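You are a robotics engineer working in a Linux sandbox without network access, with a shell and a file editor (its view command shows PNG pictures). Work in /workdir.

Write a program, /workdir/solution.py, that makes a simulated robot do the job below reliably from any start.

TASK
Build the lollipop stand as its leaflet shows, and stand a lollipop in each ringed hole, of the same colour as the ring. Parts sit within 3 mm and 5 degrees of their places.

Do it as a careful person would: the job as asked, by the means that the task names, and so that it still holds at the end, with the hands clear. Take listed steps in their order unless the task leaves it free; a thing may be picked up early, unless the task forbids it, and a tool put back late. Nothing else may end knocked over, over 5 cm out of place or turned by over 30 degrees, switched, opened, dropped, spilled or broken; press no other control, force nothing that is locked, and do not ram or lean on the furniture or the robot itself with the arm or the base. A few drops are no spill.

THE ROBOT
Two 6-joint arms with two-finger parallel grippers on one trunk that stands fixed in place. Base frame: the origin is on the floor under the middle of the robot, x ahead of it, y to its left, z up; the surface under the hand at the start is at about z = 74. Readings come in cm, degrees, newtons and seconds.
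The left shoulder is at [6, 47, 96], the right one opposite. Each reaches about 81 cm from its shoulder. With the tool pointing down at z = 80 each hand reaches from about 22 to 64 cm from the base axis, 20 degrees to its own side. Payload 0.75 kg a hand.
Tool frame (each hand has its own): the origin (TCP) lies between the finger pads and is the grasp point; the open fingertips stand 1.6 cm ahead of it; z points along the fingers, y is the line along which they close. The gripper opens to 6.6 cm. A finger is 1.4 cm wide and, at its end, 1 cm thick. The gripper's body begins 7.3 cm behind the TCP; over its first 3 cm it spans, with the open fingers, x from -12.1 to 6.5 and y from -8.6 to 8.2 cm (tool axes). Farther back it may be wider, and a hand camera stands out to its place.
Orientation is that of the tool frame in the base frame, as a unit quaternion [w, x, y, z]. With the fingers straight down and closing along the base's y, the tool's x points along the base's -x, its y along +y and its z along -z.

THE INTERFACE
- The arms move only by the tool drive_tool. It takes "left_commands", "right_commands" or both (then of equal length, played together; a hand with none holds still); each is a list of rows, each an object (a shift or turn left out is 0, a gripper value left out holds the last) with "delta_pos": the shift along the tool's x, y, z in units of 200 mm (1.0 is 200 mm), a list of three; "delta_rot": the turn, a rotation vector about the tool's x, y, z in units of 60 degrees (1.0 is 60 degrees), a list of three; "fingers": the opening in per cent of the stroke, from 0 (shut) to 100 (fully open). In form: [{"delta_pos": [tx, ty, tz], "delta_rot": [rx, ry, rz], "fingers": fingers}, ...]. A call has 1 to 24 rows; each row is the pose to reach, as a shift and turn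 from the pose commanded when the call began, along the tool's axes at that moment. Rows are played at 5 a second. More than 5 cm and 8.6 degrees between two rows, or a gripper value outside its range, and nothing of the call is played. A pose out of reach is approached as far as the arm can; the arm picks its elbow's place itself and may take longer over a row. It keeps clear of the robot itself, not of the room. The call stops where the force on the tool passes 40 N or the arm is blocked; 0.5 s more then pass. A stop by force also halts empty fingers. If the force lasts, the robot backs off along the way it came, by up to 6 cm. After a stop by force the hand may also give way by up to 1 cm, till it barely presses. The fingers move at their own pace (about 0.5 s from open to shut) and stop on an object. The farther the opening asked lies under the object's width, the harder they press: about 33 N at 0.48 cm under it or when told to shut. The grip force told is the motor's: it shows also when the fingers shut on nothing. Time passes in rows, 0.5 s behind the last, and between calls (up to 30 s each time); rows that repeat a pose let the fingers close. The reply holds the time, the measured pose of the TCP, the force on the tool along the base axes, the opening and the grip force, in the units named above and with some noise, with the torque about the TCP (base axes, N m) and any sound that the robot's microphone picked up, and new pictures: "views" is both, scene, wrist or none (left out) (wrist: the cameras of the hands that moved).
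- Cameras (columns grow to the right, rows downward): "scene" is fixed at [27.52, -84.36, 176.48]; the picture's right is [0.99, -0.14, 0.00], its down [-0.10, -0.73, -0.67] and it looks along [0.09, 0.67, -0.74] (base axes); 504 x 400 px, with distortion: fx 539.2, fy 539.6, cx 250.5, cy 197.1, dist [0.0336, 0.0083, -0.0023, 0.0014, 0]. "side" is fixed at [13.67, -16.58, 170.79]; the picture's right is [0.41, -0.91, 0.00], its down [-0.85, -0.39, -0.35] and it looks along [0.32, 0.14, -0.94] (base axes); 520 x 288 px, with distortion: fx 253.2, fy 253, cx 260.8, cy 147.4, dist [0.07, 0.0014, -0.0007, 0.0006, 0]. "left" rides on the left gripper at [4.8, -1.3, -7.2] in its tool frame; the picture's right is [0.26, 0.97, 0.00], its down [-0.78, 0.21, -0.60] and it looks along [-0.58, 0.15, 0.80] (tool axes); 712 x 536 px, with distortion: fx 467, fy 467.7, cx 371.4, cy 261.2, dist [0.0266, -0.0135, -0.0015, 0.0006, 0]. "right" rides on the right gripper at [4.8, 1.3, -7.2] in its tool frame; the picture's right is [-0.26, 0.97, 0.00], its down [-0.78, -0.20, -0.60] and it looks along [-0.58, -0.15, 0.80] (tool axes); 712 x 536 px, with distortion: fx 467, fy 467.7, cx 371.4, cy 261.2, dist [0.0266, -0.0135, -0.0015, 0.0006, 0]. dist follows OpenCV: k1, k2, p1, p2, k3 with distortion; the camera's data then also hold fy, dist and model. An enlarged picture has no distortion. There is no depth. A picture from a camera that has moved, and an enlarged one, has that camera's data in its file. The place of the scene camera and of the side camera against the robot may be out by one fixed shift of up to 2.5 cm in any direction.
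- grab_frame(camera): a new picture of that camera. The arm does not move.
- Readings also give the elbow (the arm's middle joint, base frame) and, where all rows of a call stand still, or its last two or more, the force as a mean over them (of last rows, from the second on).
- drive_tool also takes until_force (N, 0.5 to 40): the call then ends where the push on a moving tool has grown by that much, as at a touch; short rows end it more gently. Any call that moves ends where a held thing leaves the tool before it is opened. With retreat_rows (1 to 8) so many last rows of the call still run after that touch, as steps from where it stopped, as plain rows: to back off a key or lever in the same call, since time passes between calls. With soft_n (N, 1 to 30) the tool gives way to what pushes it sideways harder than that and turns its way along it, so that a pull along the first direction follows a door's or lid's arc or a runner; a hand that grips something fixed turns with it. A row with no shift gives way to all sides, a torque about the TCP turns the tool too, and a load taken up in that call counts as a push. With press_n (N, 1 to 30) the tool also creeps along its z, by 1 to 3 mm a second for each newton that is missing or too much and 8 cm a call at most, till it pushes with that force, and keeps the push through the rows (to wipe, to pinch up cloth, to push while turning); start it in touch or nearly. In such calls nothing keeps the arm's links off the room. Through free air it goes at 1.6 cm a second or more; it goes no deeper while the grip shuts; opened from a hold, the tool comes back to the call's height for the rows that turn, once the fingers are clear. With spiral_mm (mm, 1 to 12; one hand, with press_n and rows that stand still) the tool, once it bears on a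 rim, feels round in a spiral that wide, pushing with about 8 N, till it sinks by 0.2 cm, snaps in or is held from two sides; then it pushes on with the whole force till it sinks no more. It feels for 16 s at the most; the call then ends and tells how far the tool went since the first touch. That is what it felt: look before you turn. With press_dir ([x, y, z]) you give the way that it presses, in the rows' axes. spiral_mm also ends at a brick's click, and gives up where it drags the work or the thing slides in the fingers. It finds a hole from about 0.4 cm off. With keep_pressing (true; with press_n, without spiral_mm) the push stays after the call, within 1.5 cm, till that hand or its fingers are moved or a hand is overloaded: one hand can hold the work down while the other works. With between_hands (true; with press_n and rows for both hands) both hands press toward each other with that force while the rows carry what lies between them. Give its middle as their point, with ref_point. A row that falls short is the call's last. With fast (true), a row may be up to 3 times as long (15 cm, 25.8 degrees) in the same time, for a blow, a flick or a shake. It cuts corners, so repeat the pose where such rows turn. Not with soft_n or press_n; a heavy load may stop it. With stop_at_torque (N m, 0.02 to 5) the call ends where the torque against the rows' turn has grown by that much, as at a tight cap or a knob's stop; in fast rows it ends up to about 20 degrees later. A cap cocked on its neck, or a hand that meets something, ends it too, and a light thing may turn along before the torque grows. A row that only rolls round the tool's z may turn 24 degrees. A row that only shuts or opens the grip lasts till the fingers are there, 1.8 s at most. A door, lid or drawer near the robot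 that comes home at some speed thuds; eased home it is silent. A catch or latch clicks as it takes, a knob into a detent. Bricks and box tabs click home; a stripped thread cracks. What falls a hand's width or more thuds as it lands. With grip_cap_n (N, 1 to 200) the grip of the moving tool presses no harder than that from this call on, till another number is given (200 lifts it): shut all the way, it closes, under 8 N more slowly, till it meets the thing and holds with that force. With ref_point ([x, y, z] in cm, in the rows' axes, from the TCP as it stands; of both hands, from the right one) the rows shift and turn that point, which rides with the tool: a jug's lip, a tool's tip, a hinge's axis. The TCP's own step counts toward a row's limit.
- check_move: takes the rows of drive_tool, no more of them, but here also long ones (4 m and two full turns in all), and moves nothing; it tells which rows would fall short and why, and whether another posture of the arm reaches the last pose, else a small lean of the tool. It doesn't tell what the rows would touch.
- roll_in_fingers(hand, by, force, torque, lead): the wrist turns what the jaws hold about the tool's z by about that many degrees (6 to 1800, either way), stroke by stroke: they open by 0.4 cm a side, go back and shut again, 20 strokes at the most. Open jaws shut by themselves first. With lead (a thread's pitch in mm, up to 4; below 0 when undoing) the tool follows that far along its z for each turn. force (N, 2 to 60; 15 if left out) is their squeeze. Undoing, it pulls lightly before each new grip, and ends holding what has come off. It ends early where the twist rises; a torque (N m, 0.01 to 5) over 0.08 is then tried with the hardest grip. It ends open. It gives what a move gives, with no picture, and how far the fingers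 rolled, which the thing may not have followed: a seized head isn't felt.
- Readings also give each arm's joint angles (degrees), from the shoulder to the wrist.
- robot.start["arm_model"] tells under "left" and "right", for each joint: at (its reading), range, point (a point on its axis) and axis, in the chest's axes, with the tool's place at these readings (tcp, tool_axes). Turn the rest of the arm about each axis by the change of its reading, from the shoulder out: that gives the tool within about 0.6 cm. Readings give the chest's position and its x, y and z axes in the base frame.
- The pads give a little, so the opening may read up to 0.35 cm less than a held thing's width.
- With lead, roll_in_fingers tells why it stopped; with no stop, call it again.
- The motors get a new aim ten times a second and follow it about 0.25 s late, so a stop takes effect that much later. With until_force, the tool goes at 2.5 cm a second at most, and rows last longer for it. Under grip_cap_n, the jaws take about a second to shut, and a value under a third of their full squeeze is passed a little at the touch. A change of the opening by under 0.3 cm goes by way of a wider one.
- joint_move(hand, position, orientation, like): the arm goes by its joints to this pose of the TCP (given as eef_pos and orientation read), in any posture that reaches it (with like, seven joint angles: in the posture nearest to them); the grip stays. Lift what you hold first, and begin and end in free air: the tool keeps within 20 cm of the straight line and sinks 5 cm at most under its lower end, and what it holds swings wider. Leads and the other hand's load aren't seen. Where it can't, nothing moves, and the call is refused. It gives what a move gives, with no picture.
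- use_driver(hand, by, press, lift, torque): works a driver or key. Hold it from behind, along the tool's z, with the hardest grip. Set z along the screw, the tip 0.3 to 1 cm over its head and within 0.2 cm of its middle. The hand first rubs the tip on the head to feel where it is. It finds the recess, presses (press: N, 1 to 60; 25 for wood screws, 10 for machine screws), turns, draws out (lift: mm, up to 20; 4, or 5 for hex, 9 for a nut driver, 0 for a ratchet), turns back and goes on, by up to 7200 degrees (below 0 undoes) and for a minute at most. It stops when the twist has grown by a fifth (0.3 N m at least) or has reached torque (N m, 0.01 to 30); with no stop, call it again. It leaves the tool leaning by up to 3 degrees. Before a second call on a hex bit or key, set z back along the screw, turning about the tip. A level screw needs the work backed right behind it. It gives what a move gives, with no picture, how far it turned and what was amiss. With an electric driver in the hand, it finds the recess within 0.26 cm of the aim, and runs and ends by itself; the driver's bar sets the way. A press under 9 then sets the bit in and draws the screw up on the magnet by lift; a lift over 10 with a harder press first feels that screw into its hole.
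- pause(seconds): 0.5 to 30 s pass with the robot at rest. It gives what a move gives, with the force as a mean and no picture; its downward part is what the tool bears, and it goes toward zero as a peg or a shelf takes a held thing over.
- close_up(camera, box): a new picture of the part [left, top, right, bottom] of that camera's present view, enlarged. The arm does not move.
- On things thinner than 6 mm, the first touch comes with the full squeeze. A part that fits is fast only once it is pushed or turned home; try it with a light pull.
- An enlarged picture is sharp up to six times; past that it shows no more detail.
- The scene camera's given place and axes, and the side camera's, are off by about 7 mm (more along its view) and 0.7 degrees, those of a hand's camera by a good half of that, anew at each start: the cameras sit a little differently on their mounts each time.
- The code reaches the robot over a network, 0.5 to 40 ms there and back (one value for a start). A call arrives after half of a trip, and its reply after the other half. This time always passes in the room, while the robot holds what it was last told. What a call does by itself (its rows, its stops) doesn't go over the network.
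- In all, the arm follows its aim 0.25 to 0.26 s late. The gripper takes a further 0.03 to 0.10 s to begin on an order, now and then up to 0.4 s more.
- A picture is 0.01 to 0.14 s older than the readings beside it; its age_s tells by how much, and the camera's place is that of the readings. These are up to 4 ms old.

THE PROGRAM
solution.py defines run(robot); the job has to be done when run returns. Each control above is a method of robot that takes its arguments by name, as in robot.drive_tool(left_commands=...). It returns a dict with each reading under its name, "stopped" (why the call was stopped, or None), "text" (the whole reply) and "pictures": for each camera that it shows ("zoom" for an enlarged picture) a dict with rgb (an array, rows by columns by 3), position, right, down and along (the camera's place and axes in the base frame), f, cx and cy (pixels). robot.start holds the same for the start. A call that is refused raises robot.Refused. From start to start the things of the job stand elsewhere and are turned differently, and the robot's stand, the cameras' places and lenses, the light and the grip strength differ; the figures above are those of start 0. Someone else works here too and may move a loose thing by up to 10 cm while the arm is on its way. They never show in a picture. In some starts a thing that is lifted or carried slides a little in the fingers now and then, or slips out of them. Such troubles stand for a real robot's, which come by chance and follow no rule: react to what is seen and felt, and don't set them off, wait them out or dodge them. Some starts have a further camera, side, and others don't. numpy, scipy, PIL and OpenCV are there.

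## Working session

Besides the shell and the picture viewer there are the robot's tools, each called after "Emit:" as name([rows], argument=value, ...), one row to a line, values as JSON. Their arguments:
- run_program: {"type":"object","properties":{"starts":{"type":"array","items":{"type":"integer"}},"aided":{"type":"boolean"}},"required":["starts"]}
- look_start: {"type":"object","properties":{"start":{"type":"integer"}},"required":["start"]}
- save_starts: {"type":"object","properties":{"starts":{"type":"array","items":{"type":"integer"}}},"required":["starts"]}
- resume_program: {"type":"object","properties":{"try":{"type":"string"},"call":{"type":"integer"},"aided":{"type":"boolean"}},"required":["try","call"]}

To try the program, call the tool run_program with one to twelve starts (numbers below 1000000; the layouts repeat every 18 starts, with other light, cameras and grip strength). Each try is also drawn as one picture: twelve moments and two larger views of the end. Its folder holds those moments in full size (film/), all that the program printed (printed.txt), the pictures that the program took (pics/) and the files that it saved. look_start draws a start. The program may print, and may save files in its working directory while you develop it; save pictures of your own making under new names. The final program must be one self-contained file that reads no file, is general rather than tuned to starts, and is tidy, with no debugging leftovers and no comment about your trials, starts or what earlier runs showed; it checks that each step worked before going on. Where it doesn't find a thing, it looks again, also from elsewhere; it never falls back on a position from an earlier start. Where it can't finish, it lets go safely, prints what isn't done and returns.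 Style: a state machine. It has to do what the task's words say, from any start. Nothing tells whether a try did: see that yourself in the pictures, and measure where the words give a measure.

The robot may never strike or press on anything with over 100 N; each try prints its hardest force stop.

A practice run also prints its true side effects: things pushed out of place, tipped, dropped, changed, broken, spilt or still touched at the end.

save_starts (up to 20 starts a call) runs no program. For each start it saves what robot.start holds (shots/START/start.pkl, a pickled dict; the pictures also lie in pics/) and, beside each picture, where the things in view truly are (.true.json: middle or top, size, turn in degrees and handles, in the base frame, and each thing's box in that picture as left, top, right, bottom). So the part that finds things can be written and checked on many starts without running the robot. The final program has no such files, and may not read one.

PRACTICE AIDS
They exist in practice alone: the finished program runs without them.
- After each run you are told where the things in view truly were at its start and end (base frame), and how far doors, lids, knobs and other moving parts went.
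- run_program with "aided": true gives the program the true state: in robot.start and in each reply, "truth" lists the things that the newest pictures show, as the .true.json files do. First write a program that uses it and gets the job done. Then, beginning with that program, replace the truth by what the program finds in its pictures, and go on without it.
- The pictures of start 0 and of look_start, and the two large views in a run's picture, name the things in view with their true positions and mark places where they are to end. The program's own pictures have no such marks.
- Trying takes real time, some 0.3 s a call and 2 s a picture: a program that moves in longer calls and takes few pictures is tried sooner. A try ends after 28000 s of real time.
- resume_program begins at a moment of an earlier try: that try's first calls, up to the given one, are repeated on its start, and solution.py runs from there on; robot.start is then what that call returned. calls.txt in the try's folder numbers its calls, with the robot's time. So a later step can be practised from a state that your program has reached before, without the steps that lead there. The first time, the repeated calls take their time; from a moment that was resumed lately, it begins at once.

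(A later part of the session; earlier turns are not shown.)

```bash
cd /workdir; ls; wc -l src/*; cat dev/build.sh; cat dev/hook.py; cat dev/stop_survey.py
```

```text
__pycache__
dev
pics
runs
shots
solution.py
src
start0
v
  131 src/a_geometry.py
   48 src/b_chain.py
   69 src/c_solids.py
  254 src/d_vision.py
  267 src/e_parts.py
  255 src/f_arm.py
  244 src/g_finding.py
  266 src/h_plan.py
  447 src/k_job.py
 1981 total
#!/bin/sh
# usage: build.sh [final | extra files]
cd /workdir
if [ "$1" = final ]; then cat src/*.py > solution.py; else cat src/*.py dev/hook.py "$@" > solution.py; fi
python3 -m py_compile solution.py


# ================================================================ development hook
import pickle, time, traceback, os, sys
np.set_printoptions(precision=2, suppress=True, linewidth=220)
DEV = dict(calls=0, pics={}, views=[], log=[], t0=time.time(), last=None)
class Tap:
    def __init__(self, robot):
        self._robot = robot; self.Refused = robot.Refused; self.start = robot.start
        self._note(self.start)
    def _note(self, r):
        if 'clock' in r: DEV['last'] = r
        if r.get('truth'): DEV['truth'] = r['truth']
        for c, p in (r.get('pictures') or {}).items():
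            p['id'] = (c, DEV['pics'].get(c, 0)); DEV['pics'][c] = p['id'][1] + 1
    def __getattr__(self, name):
        f = getattr(self._robot, name)
        def call(**kw):
            r = f(**kw); DEV['calls'] += 1; self._note(r)
            DEV['log'].append((DEV['calls'], name, kw, {k: v for k, v in r.items() if k not in ('pictures', 'text')}))
            for k in r:
                if 'reach' in k or k == 'heard' or 'short' in k: print('  !!', DEV['calls'] + DEV['base_calls'], k, r[k])
            return r
        return call
_view_init = View.__init__
def _init(self, picture, at, gains=None, mount=None, gap=None):
    _view_init(self, picture, at, gains, mount, gap)
    self.id, self.gains, self.call = picture.get('id'), gains, DEV['calls']
    DEV['views'].append(self)
    for v in DEV['views'][:-60]:
        if not getattr(v, 'kept', 0) and sys.getrefcount(v) < 5: v.rgb = v.clear = v.tint = None
View.__init__ = _init
def _dump():
    pickle.dump([dict(id=v.id, at=v.at, gains=v.gains, mount=v.mount, gap=v.gap, arm=v.arm, joints=v.joints, call=v.call) for v in DEV['views']], open('views.pkl', 'wb'))
    pickle.dump(DEV['log'], open('log.pkl', 'wb'))
_run = run
def run(robot):
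    try:
        (dev_run if 'dev_run' in globals() else _run)(Tap(robot))
    except Exception:
        print('EXCEPTION', ''.join(traceback.format_exc().splitlines(True)[-5:]))
    finally:
        _dump(); print('real %.0f s, cpu %.0f s' % (time.time() - DEV['t0'], time.process_time()))

import io, base64, zlib
class _P(pickle.Pickler):
    def persistent_id(self, o):
        if isinstance(o, Tap): return ('robot',)
        if isinstance(o, View): return ('none',)
        if isinstance(o, dict) and o and all(isinstance(v, tuple) and len(v) == 2 and getattr(v[1], 'ndim', 0) == 3 for v in o.values()): return ('none',)
        if o is NOT_FOUND: return ('class', 'NOT_FOUND')
        if isinstance(o, type) and globals().get(o.__name__) is o: return ('class', o.__name__)
        if o is NO_MOVE: return ('class', 'NO_MOVE')
        if isinstance(o, dict) and 'rgb' in o: return ('none',)
class _U(pickle.Unpickler):
    def persistent_load(self, p):
        return self.robot if p[0] == 'robot' else globals()[p[1]] if p[0] == 'class' else None
def _thaw(data, robot):
    u = _U(io.BytesIO(zlib.decompress(data))); u.robot = robot
    return u.load()
def _freeze(job, name):
    f = io.BytesIO(); _P(f).dump((job, name)); return zlib.compress(f.getvalue())
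DEV['states'] = []; DEV['fits'] = []; DEV['base_calls'] = 0
def _wrap_state(name):
    f = getattr(Job, name)
    def state(self):
        DEV['job'] = self
        m = self.move; k = DEV['calls'] + DEV['base_calls']
        DEV['states'].append((k, name, _freeze(self, name)))
        print('[%d %.0fs] %s' % (k, DEV['last']['clock'], name), (m.part.name, m.arm.name, round(float(m.cost), 1), 'seat' if m.seat else m.goal[:2, 3]) if name == 'approach' else '')
        if DEV.get('stop') and DEV['stop'](self, name): return None
        out = f(self)
        if name == 'find_parts': print('   ', '; '.join('%s %s' % (p.name.split()[0], 'MISSING' if p.pose is None else p.pose[:3, 3].round(1)) for p in self.bench.parts if self.bench.is_loose(p)))
        return out
    state.__name__ = name
    setattr(Job, name, state)
for _n in 'find_base calibrate_arms survey find_parts choose approach grasp carry lay_down line_up insert release check recover regain inspect finish'.split():
    if hasattr(Job, _n): _wrap_state(_n)
def _logged(f):
    def g(outline, views, guess, *a, **k):
        DEV['depth'] = DEV.get('depth', 0) + 1
        try: F = f(outline, views, guess, *a, **k)
        finally: DEV['depth'] -= 1
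        if not DEV['depth'] and DEV['states'] and DEV['states'][-1][1] not in ('find_base', 'calibrate_arms', 'find_parts', 'survey'):
            o = getattr(outline, '__self__', None)
            DEV['fits'].append(dict(call=DEV['calls'] + DEV['base_calls'], state=DEV['states'][-1][1], kind=type(o).__name__, name=getattr(o, 'name', '?'), views=[(v.id, v.at) for v in views], guess=guess, pose=F.pose, counts=F.counts))
            d = to_twist(inv(guess) @ F.pose)
            if DEV.get('loud', 1): print('     fit%d' % (len(DEV['fits']) - 1), getattr(o, 'name', '?'), 'turn', d[:3].round(1), 'move', F.pose[:3, 3] - guess[:3, 3], ' '.join('%s %d/%d' % (n, c[2], c[1]) for n, c in sorted(F.counts.items()) if c[1]))
        return F
    return g
fit_outline = _logged(fit_outline)
for _c in (Part, Lollipop):
    _c.refit = (lambda f: lambda self, *a: _logged(lambda o, *b: f(self, *b))(self.outline, *a))(_c.refit)
dev_print = print
def dev_note(job, what):
    m = job.move; a = m.arm; r = DEV['last']; d = to_twist(inv(m.goal) @ a.tool @ m.held)
    print('    ', what, 'off', job.offsets().ravel(), 'turn', (m.goal[:3, :3] @ d[:3]).round(1), 'F', r[a.name + '_wrist_force'], 'dq', a.command - a.read, 'gap', a.gap)
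_play = Arm.play
def _play_logged(self, path, *a, **k):
    try: return _play(self, path, *a, **k)
    finally: DEV['log'][-1][3]['cmd'] = (self.name, self.command, self.read)
Arm.play = _play_logged
_dump0 = _dump
def _dump():
    _dump0(); pickle.dump(DEV['states'], open('states.pkl', 'wb')); pickle.dump(DEV['fits'], open('fits.pkl', 'wb'))
def dev_print(*a):
    if a[0].strip() != '?': print(*a)
DEV['stop'] = lambda job, name: name in ('choose', 'recover')
```

```bash
cd /workdir; cat src/a_geometry.py src/b_chain.py src/c_solids.py
```

```text
"""Builds the lollipop stand and stands a lollipop in each ringed hole.

Lengths are in cm, angles in degrees, and a pose is a 4 x 4 matrix.
"""
import contextlib
import itertools
import math
from dataclasses import dataclass, field

import cv2
import numpy as np
from scipy.optimize import least_squares
from scipy.spatial.distance import cdist
from scipy.spatial.transform import Rotation


# ---------------------------------------------------------------- geometry

UP = np.array([0.0, 0.0, 1.0])


def norm(v):
    return np.linalg.norm(v, axis=-1)


def unit(v):
    v = np.asarray(v, float)
    return v / np.maximum(norm(v), 1e-12)[..., None]


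def rot(vector):
    """Rotation matrix of a rotation vector."""
    return cv2.Rodrigues(np.radians(np.asarray(vector, float)))[0]


def rotvec(R):
    return np.degrees(Rotation.from_matrix(R).as_rotvec())


def about_axis(axis, angles):
    """Rotations about a coordinate axis, for one angle or an array of them."""
    angles = np.radians(angles)
    i, j = (axis + 1) % 3, (axis + 2) % 3
    R = np.zeros(np.shape(angles) + (3, 3))
    R[..., axis, axis] = 1
    R[..., i, i] = R[..., j, j] = np.cos(angles)
    R[..., j, i] = np.sin(angles)
    R[..., i, j] = -R[..., j, i]
    return R


def rx(angles):
    return about_axis(0, angles)


def ry(angles):
    return about_axis(1, angles)


def rz(angles):
    return about_axis(2, angles)


def pose(R=np.eye(3), p=(0, 0, 0)):
    T = np.zeros(np.broadcast_shapes(np.shape(R)[:-2], np.shape(p)[:-1]) + (4, 4))
    T[..., :3, :3], T[..., :3, 3], T[..., 3, 3] = R, p, 1
    return T


def shift(x=0.0, y=0.0, z=0.0):
    return pose(p=(x, y, z))


def inv(T):
    R = np.swapaxes(T[..., :3, :3], -1, -2)
    return pose(R, -(R @ T[..., :3, 3:])[..., 0])


def apply(T, points):
    """Points moved by a pose; with several poses, one set of points for each."""
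    offset = T[:3, 3] if T.ndim == 2 else T[..., None, :3, 3]
    return np.asarray(points, float) @ np.swapaxes(T[..., :3, :3], -1, -2) + offset


def from_twist(x):
    return pose(rot(x[:3]), x[3:6])


def to_twist(T):
    return np.concatenate([rotvec(T[..., :3, :3]), T[..., :3, 3]], -1)


def angle_between(a, b):
    return np.degrees(np.arccos(np.clip(np.sum(unit(a) * unit(b), -1), -1, 1)))


def wrap(angle):
    return (angle + 180) % 360 - 180


def heading(v):
    v = np.asarray(v)
    return np.degrees(np.arctan2(v[..., 1], v[..., 0]))


def turn_onto(a, b):
    """The smallest rotation that takes direction a to direction b."""
    axis = np.cross(a, b)
    if norm(axis) < 1e-9:
        axis = np.cross(a, np.eye(3)[np.argmin(np.abs(a))])
    return rot(unit(axis) * angle_between(a, b))


def levelled(T):
    """The same pose with its z axis set upright."""
    return pose(turn_onto(T[:3, 2], UP) @ T[:3, :3], T[:3, 3])


def blend(A, B, t):
    R = A[:3, :3] @ rot(t * rotvec(A[:3, :3].T @ B[:3, :3]))
    return pose(R, A[:3, 3] + t * (B[:3, 3] - A[:3, 3]))


def grid(*ranges):
    """Every combination of the values, as one flat array for each range."""
    return [values.ravel() for values in np.meshgrid(*ranges, indexing='ij')]


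def tool_axes(azimuth, lean, roll=0.0):
    """Fingers leaning from straight down toward the azimuth; roll 0 has the camera underneath."""
    return rz(azimuth) @ ry(180 - np.asarray(lean)) @ rz(roll)


# ---------------------------------------------------------------- kinematics

DRIVEN = [0, 1, 3, 4, 5, 6]


class Chain:
    """An arm's kinematics. Its joints are waist, shoulder, elbow, forearm roll, wrist and tool roll.

    `errors` holds the joints' zero errors and the twist by which the arm's mounting is out.
    """

    def __init__(self, model, chest, errors=np.zeros(12)):
        point = np.array(model['point'])[DRIVEN] + chest
        self.low, self.high = np.array(model['range'])[DRIVEN].T
        self.offsets = errors[:6]
        self.mount = pose(p=point[1]) @ from_twist(errors[6:12])
        self.shoulder = self.mount[:3, 3]
        self.upper = norm(point[2] - point[1])
        self.fore = norm(point[4] - point[2])
        self.hand = norm(np.array(model['tcp']) + chest - point[4])
        self.bend = angle_between(point[2] - point[1], UP) - model['at'][1]

    def links(self, q):
        """Elbow, wrist and tool pose for one set of joint angles or an array of them."""
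        q = np.moveaxis(q + self.offsets, -1, 0)
        waist = self.mount[:3, :3] @ rz(q[0])
        elbow = self.shoulder + self.upper * (waist @ ry(q[1] + self.bend))[..., 2]
        R = waist @ ry(q[1] + q[2])
        wrist = elbow + self.fore * R[..., 2]
        R = R @ rz(q[3]) @ ry(q[4]) @ rz(q[5])
        return elbow, wrist, pose(R, wrist + self.hand * R[..., 2])

    def tool(self, q):
        return self.links(q)[2]

    def joints(self, T):
        """Joint angles for tool poses, elbow up and wrist bent forward; NaN where out of reach."""
        T = inv(self.mount) @ T
        w = T[..., :3, 3] - self.hand * T[..., :3, 2]
        c = (norm(w) ** 2 - self.upper ** 2 - self.fore ** 2) / (2 * self.upper * self.fore)
        bend = np.arccos(np.where(np.abs(c) < 1, c, np.nan))
        rise = np.arctan2(self.fore * np.sin(bend), self.upper + self.fore * c)
        waist, upper, bend = heading(w), angle_between(w, UP) - np.degrees(rise), np.degrees(bend)
        M = ry(-upper - bend) @ rz(-waist) @ T[..., :3, :3]
        return np.stack([waist, upper - self.bend, bend + self.bend, heading(M[..., 2]),
                         angle_between(M[..., 2], UP), heading(M[..., 2, :] * [-1, 1, 1])], -1) - self.offsets


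# ---------------------------------------------------------------- keeping clear

@dataclass
class Solid:
    """A box with rounded edges: all points within `radius` of the box of these half sizes."""
    frame: np.ndarray
    half: tuple
    radius: float = 0.0

    def distance(self, points):
        return norm(np.maximum(np.abs(apply(inv(self.frame), points)) - self.half, 0)) - self.radius


@dataclass
class Cloud:
    """A solid made of spheres."""
    centres: np.ndarray
    radii: np.ndarray

    def distance(self, points):
        return np.min(cdist(points, self.centres) - self.radii, 1)


class Relief:
    """The marked half-centimetre cells of a level grid, raised to a height."""

    def __init__(self, frame, mask, height):
        self.frame, self.height = frame, height
        self.gaps = np.clip(cv2.distanceTransform(np.uint8(~mask), cv2.DIST_L2, 5) / 2 - 0.25, 0, 50)

    def distance(self, points):
        x, y, z = np.moveaxis(apply(inv(self.frame), points), -1, 0)
        row, column = (np.clip(np.rint(2 * v), 0, n - 1).astype(int) for v, n in zip((y, x), self.gaps.shape))
        return np.hypot(self.gaps[row, column], np.maximum(z - self.height, 0))


def block(frame, xs, ys, zs, radius=0.0):
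    low, high = np.array([xs, ys, zs], float).T
    return Solid(frame @ pose(p=(low + high) / 2), (high - low) / 2, radius)


def clearance(centres, radii, solids):
    """The least gap between sets of spheres (..., n, 3) and the solids."""
    points = centres.reshape(-1, 3)
    gaps = np.full(len(points), 50.0)
    for solid in solids:
        gaps = np.minimum(gaps, solid.distance(points))
    return np.min(gaps.reshape(centres.shape[:-1]) - radii, -1)


def is_in_sight(eyes, points, solids):
    """For each eye and point, whether the line of sight is free of the solids."""
    ways = unit(eyes[:, None] - points)[:, :, None]
    distances = np.geomspace(0.7, 18, 16)
    return clearance(points[:, None] + ways * distances[:, None], 0.08 * distances, solids) > 0


def hand_spheres(gap):
    """Spheres (x, y, z, radius) that fill a gripper in its tool frame."""
    finger = ((1.1, 0.25, 0.5), (0.3, 0.6, 0.55), (-0.7, 0.8, 0.7), (-1.9, 1.05, 0.9), (-3.3, 1.35, 1.15),
              (-5.0, 1.75, 1.35), (-6.6, 1.75, 1.35))
    pairs = list(itertools.product((-1, 1), repeat=2))
    spheres = [(sx * x, sy * (gap / 2 + r), z, r) for z, x, r in finger for sx, sy in pairs]
    spheres += [(sx * 1.5, sy * y, -8.8, 2.7) for y in (1.2, 3.6, 5.4, 7.0) for sx, sy in pairs]
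    spheres += [(x, y, z, 2.9) for x, z in ((-10.3, -10.6), (-8.0, -11.5), (-5.5, -12.0)) for y in (-1.3, 1.3)]
    spheres += [(5.2, -1.4, -7.8, 2.7), (5.2, 1.4, -7.8, 2.7), (-1.2, 0, -13, 4.6), (0, 0, -17, 4), (0, 0, -21, 4)]
    return np.array(spheres)
```

```bash
cd /workdir; cat src/d_vision.py
```

```text
# ---------------------------------------------------------------- pictures

# hue, hue tolerance, and least and most saturation of each colour
TINTS = {
    'red': (-2, 15, 0.36, 2), 'orange': (25, 13, 0.44, 2), 'yellow': (49, 14, 0.36, 2),
    'green': (120, 40, 0.18, 2), 'blue': (210, 24, 0.28, 2), 'purple': (263, 26, 0.24, 2),
    'pink': (-28, 18, 0.16, 2), 'brown': (18, 14, 0.22, 0.48), 'wood': (28, 16, 0.22, 0.62),
    'print': (22, 32, 0.40, 2),
}


def hue_saturation(rgb):
    a = rgb[..., 0] - (rgb[..., 1] + rgb[..., 2]) / 2
    b = (rgb[..., 1] - rgb[..., 2]) * 0.866
    return np.degrees(np.arctan2(b, a)), np.hypot(a, b) / (rgb.max(-1) + 12)


def likeness(hue, saturation, colour):
    """How much pixels look like a colour, from 0 to 1."""
    middle, tolerance, least, most = TINTS[colour]
    by_hue = np.clip(2.5 - 2 * np.abs(wrap(hue - middle)) / tolerance, 0, 1)
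    return by_hue * np.clip(0.5 + np.minimum(1.5 * (saturation / least - 1), 8 * (most - saturation)), 0, 1)


def white_balance(rgb):
    """Channel gains that turn the bright, nearly colourless parts of a picture grey."""
    pixels = np.asarray(rgb, np.float32)[::4, ::4].reshape(-1, 3)
    level = pixels.mean(1)
    pixels = pixels[(level > 0.6 * np.percentile(level, 90)) & (pixels.max(1) < 250)]
    gains = np.ones(3, np.float32)
    for limit in (0.3, 0.15, 0.1):
        grey = pixels[hue_saturation(pixels * gains)[1] < limit]
        if len(grey) > 50:
            gains = np.median(grey.mean(1, keepdims=True) / (grey + 1), axis=0).astype(np.float32)
    return gains / gains.mean()


def told_pose(picture):
    axes = np.column_stack([picture['right'], picture['down'], picture['along']])
    return pose(Rotation.from_matrix(axes).as_matrix(), picture['position'])


def finger_corners(side, gap):
    """Corners of one finger's hull in the tool frame."""
    sections = ((1.6, 0.5, 0.0, 0.2), (-3.6, 2.5, 0.45, 2.45), (-4.8, 3.0, 0.0, 2.5))
    return np.array([(sx * half, side * (gap / 2 + y), z)
                     for z, half, *ys in sections for y in ys for sx in (-1, 1)])


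class View:
    """A picture with its lens and the camera's pose; a hand's view also knows where its fingers are."""

    def __init__(self, picture, at, gains=None, mount=None, gap=None):
        gains = white_balance(picture['rgb']) if gains is None else gains
        self.rgb = cv2.GaussianBlur(np.asarray(picture['rgb'], np.float32) * gains, (0, 0), 0.7)
        self.height, self.width = self.rgb.shape[:2]
        self.focal = np.array([picture['f'], picture.get('fy', picture['f'])])
        self.centre = np.array([picture['cx'], picture['cy']])
        self.dist = np.asarray(picture.get('dist', np.zeros(5)), float)
        self.at, self.mount, self.gap = at, mount, gap
        self.arm = self.joints = self.tint = None
        self.clear = np.zeros((self.height, self.width), np.uint8)
        self.clear[3:-3, 3:-3] = 1
        if mount is not None:
            for side in (-1, 1):
                self.hide(self.pixels(apply(inv(mount), finger_corners(side, gap))), 4)

    def hide(self, pixels, margin):
        hull = cv2.convexHull(np.round(pixels).astype(np.int32))
        cv2.fillConvexPoly(self.clear, hull, 0)
        cv2.polylines(self.clear, [hull], True, 0, 2 * margin)

    def pixels(self, points):
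        """Projects points given in the camera's frame."""
        xy = np.clip(points[..., :2] / np.maximum(points[..., 2:], 0.2), -6, 6)
        x, y = xy[..., 0], xy[..., 1]
        k1, k2, p1, p2, k3 = self.dist
        r2 = np.minimum(x * x + y * y, 1.5)
        radial = 1 + r2 * (k1 + r2 * (k2 + r2 * k3))
        u = x * radial + 2 * p1 * x * y + p2 * (r2 + 2 * x * x)
        v = y * radial + 2 * p2 * x * y + p1 * (r2 + 2 * y * y)
        return np.stack([u, v], -1) * self.focal + self.centre

    def local(self, T):
        return inv(self.at) @ T

    def project(self, points):
        return self.pixels(apply(inv(self.at), points))

    def rays(self, pixels):
        K = np.array([[self.focal[0], 0, self.centre[0]], [0, self.focal[1], self.centre[1]], [0, 0, 1]])
        xy = cv2.undistortPoints(np.asarray(pixels, float).reshape(-1, 1, 2), K, self.dist).reshape(-1, 2)
        rays = np.column_stack([xy, np.ones(len(xy))]) @ self.at[:3, :3].T
        return (rays / np.linalg.norm(rays, axis=1, keepdims=True)).reshape(np.shape(pixels)[:-1] + (3,))

    def on_level(self, pixels, z):
        """Where the pixels' rays meet the level plane at height z."""
        rays, eye = self.rays(pixels), self.at[:3, 3]
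        return eye + rays * ((z - eye[2]) / np.minimum(rays[..., 2:], -0.02))

    def sample(self, pixels):
        """Colours at the pixels, and whether each is in plain view."""
        shape = pixels.shape[:-1]
        grid = pixels.reshape(shape[0], -1, 2).astype(np.float32)
        colours = cv2.remap(self.rgb, grid, None, cv2.INTER_LINEAR, borderMode=cv2.BORDER_REPLICATE)
        seen = cv2.remap(self.clear, grid, None, cv2.INTER_NEAREST)
        return colours.reshape(shape + (3,)), seen.reshape(shape) > 0

    def colours_at(self, points):
        """Colours of points in the room, and whether each is in plain view."""
        local = apply(inv(self.at), points)
        colours, seen = self.sample(self.pixels(local))
        return colours, seen & (local[..., 2] > 1)

    def shows(self, points, slant=90):
        return self.colours_at(points)[1] & (angle_between(self.at[:3, 3] - points, UP) < slant)

    def mask(self, colour):
        """The pixels of a colour, in a picture of half the size."""
        if self.tint is None:
            self.tint = hue_saturation(self.rgb[::2, ::2])
        return ((likeness(*self.tint, colour) > 0.5) & (self.clear[::2, ::2] > 0)).astype(np.uint8)


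# ---------------------------------------------------------------- fitting outlines to pictures

@dataclass
class Edge:
    """Points along a part of a thing's outline; the cue tells how its inner side looks."""
    name: str
    cue: str
    points: np.ndarray
    along: np.ndarray
    outward: np.ndarray

    def without(self, dropped):
        return Edge(self.name, self.cue, self.points[~dropped], self.along[~dropped], self.outward[~dropped])


def line_edge(name, cue, a, b, outward, count):
    a, b = np.asarray(a, float), np.asarray(b, float)
    points = a + (np.arange(count)[:, None] + 0.5) / count * (b - a)
    return Edge(name, cue, points, np.tile(unit(b - a), (count, 1)), np.tile(outward, (count, 1)))


def arc_edge(name, cue, centre, radius, count, axes=np.eye(3), span=(0, 360)):
    angles = np.radians(span[0] + (np.arange(count)[:, None] + 0.5) / count * (span[1] - span[0]))
    radial = np.cos(angles) * axes[:, 0] + np.sin(angles) * axes[:, 1]
    return Edge(name, cue, centre + radius * radial, np.cross(axes[:, 2], radial), radial)


def stands_out(inner, outer, cue):
    """How well two colours suit the two sides of an edge, up to 1. A 'plain' thing may be lighter or darker."""
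    if cue in TINTS:
        return likeness(*hue_saturation(inner), cue) - likeness(*hue_saturation(outer), cue)
    ratios = np.log((inner + 25) / (outer + 25))
    if cue == 'light':
        return np.minimum(4 * ratios.mean(-1), 1)
    plain = np.clip(3 - 10 * hue_saturation(inner)[1], 0, 1) * np.clip(inner.mean(-1) / 25 - 2, 0, 1)
    return plain * np.minimum(np.maximum(7 * ratios.max(-1), -4 * ratios.min(-1)), 1)


def seek_edge(view, T, edge, reach):
    """Looks for an edge across its projection: pixels found, their normals, and which were seen and found."""
    points = apply(T, edge.points)
    pixels = view.pixels(points)
    along = view.pixels(points + 0.01 * edge.along @ T[:3, :3].T) - pixels
    outward = view.pixels(points + 0.01 * edge.outward @ T[:3, :3].T) - pixels
    normals = along[:, ::-1] * [1, -1] / (np.linalg.norm(along, axis=1, keepdims=True) + 1e-9)
    normals *= np.where(np.sum(normals * outward, 1) < 0, -1, 1)[:, None]
    steps = np.arange(-round(2 * reach) - 6, round(2 * reach) + 7) / 2
    colours, clear = view.sample(pixels[:, None] + steps[:, None] * normals[:, None])
    offsets = steps[6:-6]
    drop = stands_out(colours[:, 3:-9], colours[:, 9:-3], edge.cue) * (clear[:, 3:-9] & clear[:, 9:-3])
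    best = np.argmax(drop * (1 - 0.4 * (offsets / reach) ** 2), 1)
    rows = np.arange(len(best))
    contrast = np.linalg.norm(colours[:, 2:] - colours[:, :-2], axis=2)
    near = best[:, None] + 5 + np.arange(-3, 4)
    peak = near[rows, np.argmax(contrast[rows[:, None], near], 1)]
    a, b, c = (contrast[rows, peak + k] for k in (-1, 0, 1))
    offset = steps[peak + 1] + 0.5 * np.clip(0.5 * (a - c) / np.minimum(a - 2 * b + c, -1e-6), -1, 1)
    seen = clear[:, len(steps) // 2] & (points[:, 2] > 1)
    return pixels + offset[:, None] * normals, normals, seen, seen & (drop[rows, best] > 0.22)


@dataclass
class Fit:
    """A fitted pose, its information matrix and, for each named edge, the points in all, seen and matched."""
    pose: np.ndarray
    information: np.ndarray
    counts: dict

    def total(self, names):
        rows = [row for name, row in self.counts.items() if not names or name in names]
        return np.sum(rows, axis=0) if rows else np.zeros(3)

    def matched(self, *names):
        return int(self.total(names)[2])

    def share(self, *names):
        _, seen, matched = self.total(names)
        return matched / max(seen, 1)


NOT_FOUND = Fit(None, None, {})


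def doubt(turn, move, about=np.eye(4)):
    """The covariance of a pose that may be out by `turn` and `move` in a frame that is given relative to it."""
    R, p = about[:3, :3], about[:3, 3]
    spreads = np.block([[R, np.zeros((3, 3))], [np.radians(np.cross(p, R.T).T), R]])
    spreads = spreads * np.r_[np.broadcast_to(turn, 3), np.broadcast_to(move, 3)]
    return spreads @ spreads.T


def fit_outline(outline, views, guess, covariance, reaches, slack=2.0, start=None):
    """Moves a thing from a guessed pose, as far as its covariance allows, onto its edges in the views.

    outline(eye) lists its edges as seen from a point; reaches are the search widths in pixels, round by round.
    """
    prior = np.linalg.inv(covariance)
    T, information, counts = guess if start is None else start, prior, {}
    for reach in reaches:
        finds = []
        for view in views:
            local = view.local(T)
            edges = [edge for edge in outline(inv(local)[:3, 3]) if len(edge.points)]
            names = np.concatenate([[edge.name] * len(edge.points) for edge in edges])
            points = np.concatenate([edge.points for edge in edges])
            sought = [np.concatenate(column) for column in zip(*(seek_edge(view, local, e, reach) for e in edges))]
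            finds.append((view, names, points, *sought))
        scale = max(0.5 * slack, reach / 4)
        for _ in range(4):
            information, tallies = prior.copy(), []
            pull = -prior @ to_twist(inv(guess) @ T)
            for view, names, points, pixels, normals, seen, found in finds:
                local = view.local(T)
                P = apply(local, points)
                miss = np.sum((view.pixels(P) - pixels) * normals, 1)
                n = normals * view.focal / P[:, 2:]
                n = np.column_stack([n, -np.sum(n * P[:, :2], 1) / P[:, 2]]) @ local[:3, :3]
                J = np.column_stack([np.radians(np.cross(points, n)), n])
                weights = found * 0.25 / (scale ** 2 + miss ** 2)
                information += J.T @ (J * weights[:, None])
                pull -= J.T @ (weights * miss)
                tallies.append((names, np.column_stack([np.ones(len(miss)), seen, found & (np.abs(miss) < slack)])))
            T = T @ from_twist(np.linalg.solve(information, pull))
        counts = {}
        for names, tally in tallies:
            for name in set(names):
                counts[name] = counts.get(name, 0) + tally[names == name].sum(0)
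    return Fit(T, information, counts)
```

```bash
cd /workdir; cat src/e_parts.py
```

```text
# ---------------------------------------------------------------- the parts

TABLE = 74.0
RING_RADIUS = 1.35
PAD = 0.65  # how far the middle of the finger pads lies ahead of the tool's origin
SPINS = pose(rz(np.arange(0, 360, 10)))


def rod_edges(name, cue, eye, radius, low, high, count, ends):
    """The silhouette of a rod along z: its two sides and the named ends."""
    axes = rz(heading(eye))
    spread = math.degrees(math.acos(min(radius / max(norm(eye[:2]), 1e-6), 1)))
    edges, count = [], math.ceil(count * min(1.3 * norm(unit(eye)[:2]), 1))
    for side in (-1, 1):
        outward = axes @ rz(side * spread)[:, 0]
        edges.append(line_edge(name, cue, radius * outward + low * UP, radius * outward + high * UP, outward, count))
    for z, sense in ((low, -1), (high, 1)):
        if z in ends:
            span = (spread, 360 - spread) if (eye[2] - z) * sense > 0 else (-spread, spread)
            edges.append(arc_edge(ends[z], cue, z * UP, radius, round(4 + 12 * radius), axes, span))
            edges[-1].outward = edges[-1].outward + sense * UP
    return edges


def passes_rod(eye, points, radius, low, high):
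    """Whether the lines of sight to the points go through a rod along z."""
    rays = points - eye
    limits = np.sort((np.array([low, high]) - eye[2]) / (rays[:, 2:] + 1e-9), 1)
    nearest = -rays[:, :2] @ eye[:2] / (np.sum(rays[:, :2] ** 2, 1) + 1e-9)
    return norm(eye[:2] + rays[:, :2] * np.clip(nearest, *limits.T)[:, None]) < radius


def pitch(direction):
    """How far a direction in the tool frame is turned from the fingers toward the side that the camera looks at."""
    return np.degrees(np.arctan2(-direction[..., 0], direction[..., 2]))


@dataclass
class Hold:
    """Where the pads take a part, its width there, how far they open for it, and how far they may be askew."""
    points: list
    width: float
    opening: float
    cost: float = 0.0
    skew: float = 3.5
    for_seat: bool = True

    @property
    def release(self):
        return self.width + 1.1

    def is_filled(self, gap):
        return max(self.width - 0.6, 0.08) < gap < self.width + 0.4


class Part:
    """A thing on the table: where it is, how it looks, the room that it takes and how it is held.

    `turns` leave it the same, and `resting` is how it lies on a level. It goes into its seat by `depth`,
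    of which it may slide the last `drop` by itself.
    """
    blocks, holds, turns, depth, drop, resting = (), (), np.eye(4)[None], 0.0, 0.0, None
    pushes = ((1, 0), (2, 1.5), (5, 2))  # downward and wiggling forces with which it is coaxed home

    def __init__(self, name):
        self.name, self.pose = name, None

    def skew(self, closing):
        """How far a closing line, given in the part's frame, is from square to its faces."""
        return 90 - np.abs(90 - angle_between(closing, (1, 0, 0)))

    def grips(self, at, hold):
        """Its poses in the tool frame for all the ways to take it with a level closing line."""
        level_axis = at[:3, np.argmin(np.abs(at[2, :2]))]
        R = tool_axes(*grid(heading(level_axis) + np.arange(0, 360, 10), np.arange(-72, 73, 4), [180]))
        R = np.swapaxes(R, 1, 2) @ at[:3, :3]
        R = R[self.skew(R[:, 1]) < hold.skew]
        return np.concatenate([pose(R, PAD * UP - R @ point) for point in np.array(hold.points)])

    def refit(self, views, guess, covariance, hinge):
        """Fits the part near a guess; it may have swung about the z axis of a hinge."""
        swings = range(-18, 19, 6)
        fits = [fit_outline(self.outline, views, guess, covariance, (16, 10, 6, 4, 3), start=start)
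                for start in hinge @ pose(rz(swings)) @ inv(hinge) @ guess]
        return fits[np.argmax([fit.matched() - 0.15 * abs(swing) for fit, swing in zip(fits, swings)])]

    def solids(self, at=None):
        return [block(self.pose if at is None else at, *sizes) for sizes in self.blocks]

    def spheres(self):
        """Spheres (x, y, z, radius) that stand for the part while it is carried."""
        rows = []
        for *spans, radius in self.blocks:
            size = max(radius, 0.7)
            inset = size - radius
            steps = [np.linspace(a + inset, b - inset, math.ceil((b - a) / 2.5) + 1) if b - a > 2 * inset
                     else [(a + b) / 2] for a, b in spans]
            rows += [(*point, size) for point in itertools.product(*steps)]
        return np.array(rows)


class Board(Part):
    """A drilled board; its frame lies in the middle of the top, x toward the back, y to the left."""
    size, rings, holes = (), {}, ()

    def __init__(self, name):
        super().__init__(name)
        x, y = self.size[0] / 2, self.size[1] / 2
        self.blocks = (((-x, x), (-y, y), (-self.size[2], 0), 0.0),)
        self.edges = [arc_edge(colour, colour, np.r_[xy, 0], RING_RADIUS, 36) for colour, xy in self.rings.items()]
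        for s in (-1, 1):
            self.edges.append(line_edge('rim', 'light', (s * x, -y, 0), (s * x, y, 0), (s, 0, 0), 40))
            self.edges.append(line_edge('rim', 'light', (-x, s * y, 0), (x, s * y, 0), (0, s, 0), round(4 * x)))

    def outline(self, eye):
        return self.edges

    def is_seen(self, fit):
        return (fit.matched(*self.rings) > 40 and fit.share(*self.rings) > 0.5
                and fit.matched('rim') > 20 and fit.share('rim') > 0.4)


class Base(Board):
    size = (12.0, 22.0, 2.6)
    rings = {'orange': (-3.7, -7.5), 'green': (-3.7, -2.5), 'yellow': (-3.7, 2.5), 'red': (-3.7, 7.5)}
    holes = ((3.5, 8.6), (3.5, -8.6))


class Shelf(Board):
    size = (4.8, 20.4, 1.8)
    rings = {'pink': (-0.8, -5.0), 'blue': (-0.8, 0.0), 'purple': (-0.8, 5.0)}
    holes = ((0.0, 8.6), (0.0, -8.6))
    slot = (1.5, 0.0)
    depth, resting = 1.5, shift(z=1.8)
    holds = [Hold([(0, y, -0.55) for y in (0, -2.5, 2.5, -5, 5)], 4.8, opening, cost)
             for opening, cost in ((6.4, 0), (5.5, 1.5))]

    def grip_cost(self, held):
        return (norm(held[:, :3, 3] - PAD * UP) / 3.5) ** 2 + (pitch(-held[:, :3, 2]) / 50) ** 2


class Rod(Part):
    """A part that is round about its z axis."""
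    turns = SPINS

    def skew(self, closing):
        return np.abs(90 - angle_between(closing, UP))


class Post(Rod):
    """A rod with a pin at each end; its frame lies in its middle, z along it."""
    radius, half, pin_radius, pin = 1.0, 3.5, 0.5, 1.5
    blocks = (((0, 0), (0, 0), (-2.8, 2.8), 1.05), ((0, 0), (0, 0), (-4.6, 4.6), 0.5))
    depth, resting, turns = 1.5, pose(ry(90), UP), np.concatenate([SPINS, SPINS @ pose(rx(180))])
    holds = [Hold([(0, 0, 2.0), (0, 0, -2.0)], 2.0, opening, cost) for opening, cost in ((3.7, 0), (2.7, 1.5))]

    def grip_cost(self, held):
        return ((pitch(held[:, :3, 3] - PAD * UP) - 20) / 70) ** 2

    def outline(self, eye):
        end = self.half + self.pin - 0.05
        body = rod_edges('body', 'wood', eye, self.radius, -self.half, self.half, 24,
                         {-self.half: 'shoulder', self.half: 'shoulder'})
        pins = rod_edges('pin', 'wood', eye, self.pin_radius, self.half, end, 6, {end: 'pin'})
        pins += rod_edges('pin', 'wood', eye, self.pin_radius, -end, -self.half, 6, {-end: 'pin'})
        return ([edge.without(passes_rod(eye, edge.points, self.pin_radius + 0.1, -end, end)) for edge in body]
                + [edge.without(passes_rod(eye, edge.points, self.radius + 0.1, -self.half, self.half))
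                   for edge in pins])

    def is_seen(self, fit):
        return fit.matched() > 20 and fit.share() > 0.45


class Sign(Part):
    """A printed panel with a tab below; its frame lies in the middle of the panel's lower edge, x toward the back."""
    half_width, height, half_tab, tab, half_thickness = 7.0, 10.6, 3.0, 1.7, 0.15
    blocks = (((0, 0), (-6.9, 6.9), (0.1, 10.5), 0.15), ((0, 0), (-2.9, 2.9), (-1.6, 0), 0.15))
    depth, holds = 1.45, [Hold([(0, y, 8.6) for y in (0, -2.5, 2.5, -5, 5)], 0.3, 2.6)]

    def grip_cost(self, held):
        return ((pitch(-held[:, :3, 2]) - 20) / 70) ** 2 + (apply(inv(held), [PAD * UP])[:, 0, 1] / 4) ** 2

    def outline(self, eye):
        w, h, t, d = self.half_width, self.height, self.half_tab, -self.tab
        lines = [('top', (-w, h), (w, h), (0, 1), 40), ('tab', (-t, d), (t, d), (0, -1), 18)]
        for s in (-1, 1):
            lines += [('side', (s * w, 0), (s * w, h), (s, 0), 30), ('foot', (s * t, 0), (s * w, 0), (0, -1), 12),
                      ('tab', (s * t, d), (s * t, 0), (s, 0), 5)]
        edges = []
        for name, a, b, outward, count in lines:
            facing = (eye[1:] - a) @ outward > 0
            x = self.half_thickness * np.sign(eye[0]) * (-1 if facing else 1)
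            edges.append(line_edge(name, 'print', (x, *a), (x, *b), (x, *outward), count))
        return edges

    def is_seen(self, fit):
        return fit.matched() > 40 and fit.share('top', 'side', 'foot') > 0.4


class Lollipop(Rod):
    """Its frame lies in the middle of the head, z pointing away from the stick."""
    radius, stick_radius, neck, length = 1.36, 0.19, 2.6, 7.5
    blocks = (((0, 0), (0, 0), (0, 0), 1.35), ((0, 0), (0, 0), (-7.3, -2), 0.25))
    depth, drop, resting, pushes = 1.45, 0.3, pose(ry(-81.2), 1.35 * UP), ((0, 0), (0, 1))
    holds = [Hold([(0, 0, 0)], 2.64, 4.3, 0, 42), Hold([(0, 0, 0)], 2.64, 3.3, 1.5, 42),
             Hold([(0.3, 0, -3.5), (0.5, 0, -4.6)], 0.38, 1.5, 2.5, for_seat=False)]

    def __init__(self, colour):
        super().__init__(colour + ' lollipop')
        self.colour = colour

    def grip_cost(self, held):
        """The hand's own camera has to see the tip, between the fingers and past the head."""
        angle, skew = pitch(-held[:, :3, 2]), np.abs(held[:, 1, 2])
        return np.where((angle > 58) & (angle < 100) & (skew < 0.2), ((angle - 74) / 16) ** 2 + (skew / 0.15) ** 2, np.inf)

    def head_outline(self, eye):
        share = min(self.radius ** 2 / (eye @ eye), 0.9)
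        return [arc_edge('head', self.colour, eye * share, self.radius * math.sqrt(1 - share), 48,
                         turn_onto(UP, unit(eye)))]

    def outline(self, eye):
        head = self.head_outline(eye)[0]
        stick = rod_edges('stick', 'plain', eye, self.stick_radius, -self.length, -self.neck - 0.2, 20,
                          {-self.length: 'tip'})
        return [head.without(head.points[:, 2] < -0.8 * self.radius),
                *(edge.without(self.is_covered(eye, edge.points)) for edge in stick)]

    def is_covered(self, eye, points):
        """Whether the head or the wrapper's neck lies on the lines of sight to the points."""
        behind_head = norm(np.cross(unit(points - eye), eye)) < self.radius + 0.05
        return behind_head | passes_rod(eye, points, 0.5, -self.neck, -1)

    def stick_evidence(self, views, head, directions, margin):
        """How well the pictures show a coloured neck and a stick that goes from the head in each direction."""
        steps = np.r_[1.8, 2.2, np.linspace(3.0, 7.0, 9), [self.length] * 3]
        beyond = np.r_[np.zeros(12), margin, 2 * margin]
        weights = np.array([[1, 1] + [0] * 12, [0, 0] + [1] * 9 + [2, -2, -1]]).T
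        total, count = np.array([0.5, 0]), np.array([1, 3])
        for view in views:
            eye = view.at[:3, 3]
            points = head + directions[:, None] * steps[:, None]
            across = unit(np.cross(directions, head - eye))[:, None]
            points += np.cross(unit(points - eye), across) * beyond[:, None]
            (middle, seen), *sides = (view.colours_at(points + k * margin * across) for k in (0, -1, 1))
            evidence = np.clip(np.minimum(*(stands_out(middle, side, 'plain') for side, _ in sides)), 0, 1)
            evidence[:, :2] = likeness(*hue_saturation(middle[:, :2]), self.colour)
            seen &= norm(np.cross(unit(points - eye), head - eye)) > self.radius + 0.1
            total = total + (evidence * seen) @ weights
            count = count + seen @ np.maximum(weights, 0)
        neck, stick = (total / count).T
        return stick * (0.3 + neck)

    def refit(self, views, guess, covariance, hinge):
        head = fit_outline(self.head_outline, views, guess, covariance, (28, 16, 9, 5, 3)).pose[:3, 3]
        stick = -guess[:3, 2]
        across = unit(np.cross(hinge[:3, 2], stick))
        swing, sway = grid(np.arange(-36, 36.1, 0.75), np.arange(-8, 8.1, 0.5))
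        directions = (rz(swing) @ ry(sway))[..., 0] @ np.array([stick, across, np.cross(stick, across)])
        scores = self.stick_evidence(views, head, directions, 0.33) - (swing / 120) ** 2 - (sway / 25) ** 2
        guess = pose(turn_onto(stick, directions[np.argmax(scores)]) @ guess[:3, :3], head)
        return fit_outline(self.outline, views, guess, doubt((2, 2, 0.01), 0.04), (5, 4, 3))

    def is_seen(self, fit):
        return fit.matched('head') > 12 and max(fit.share('head'), fit.share('stick')) > 0.45
```

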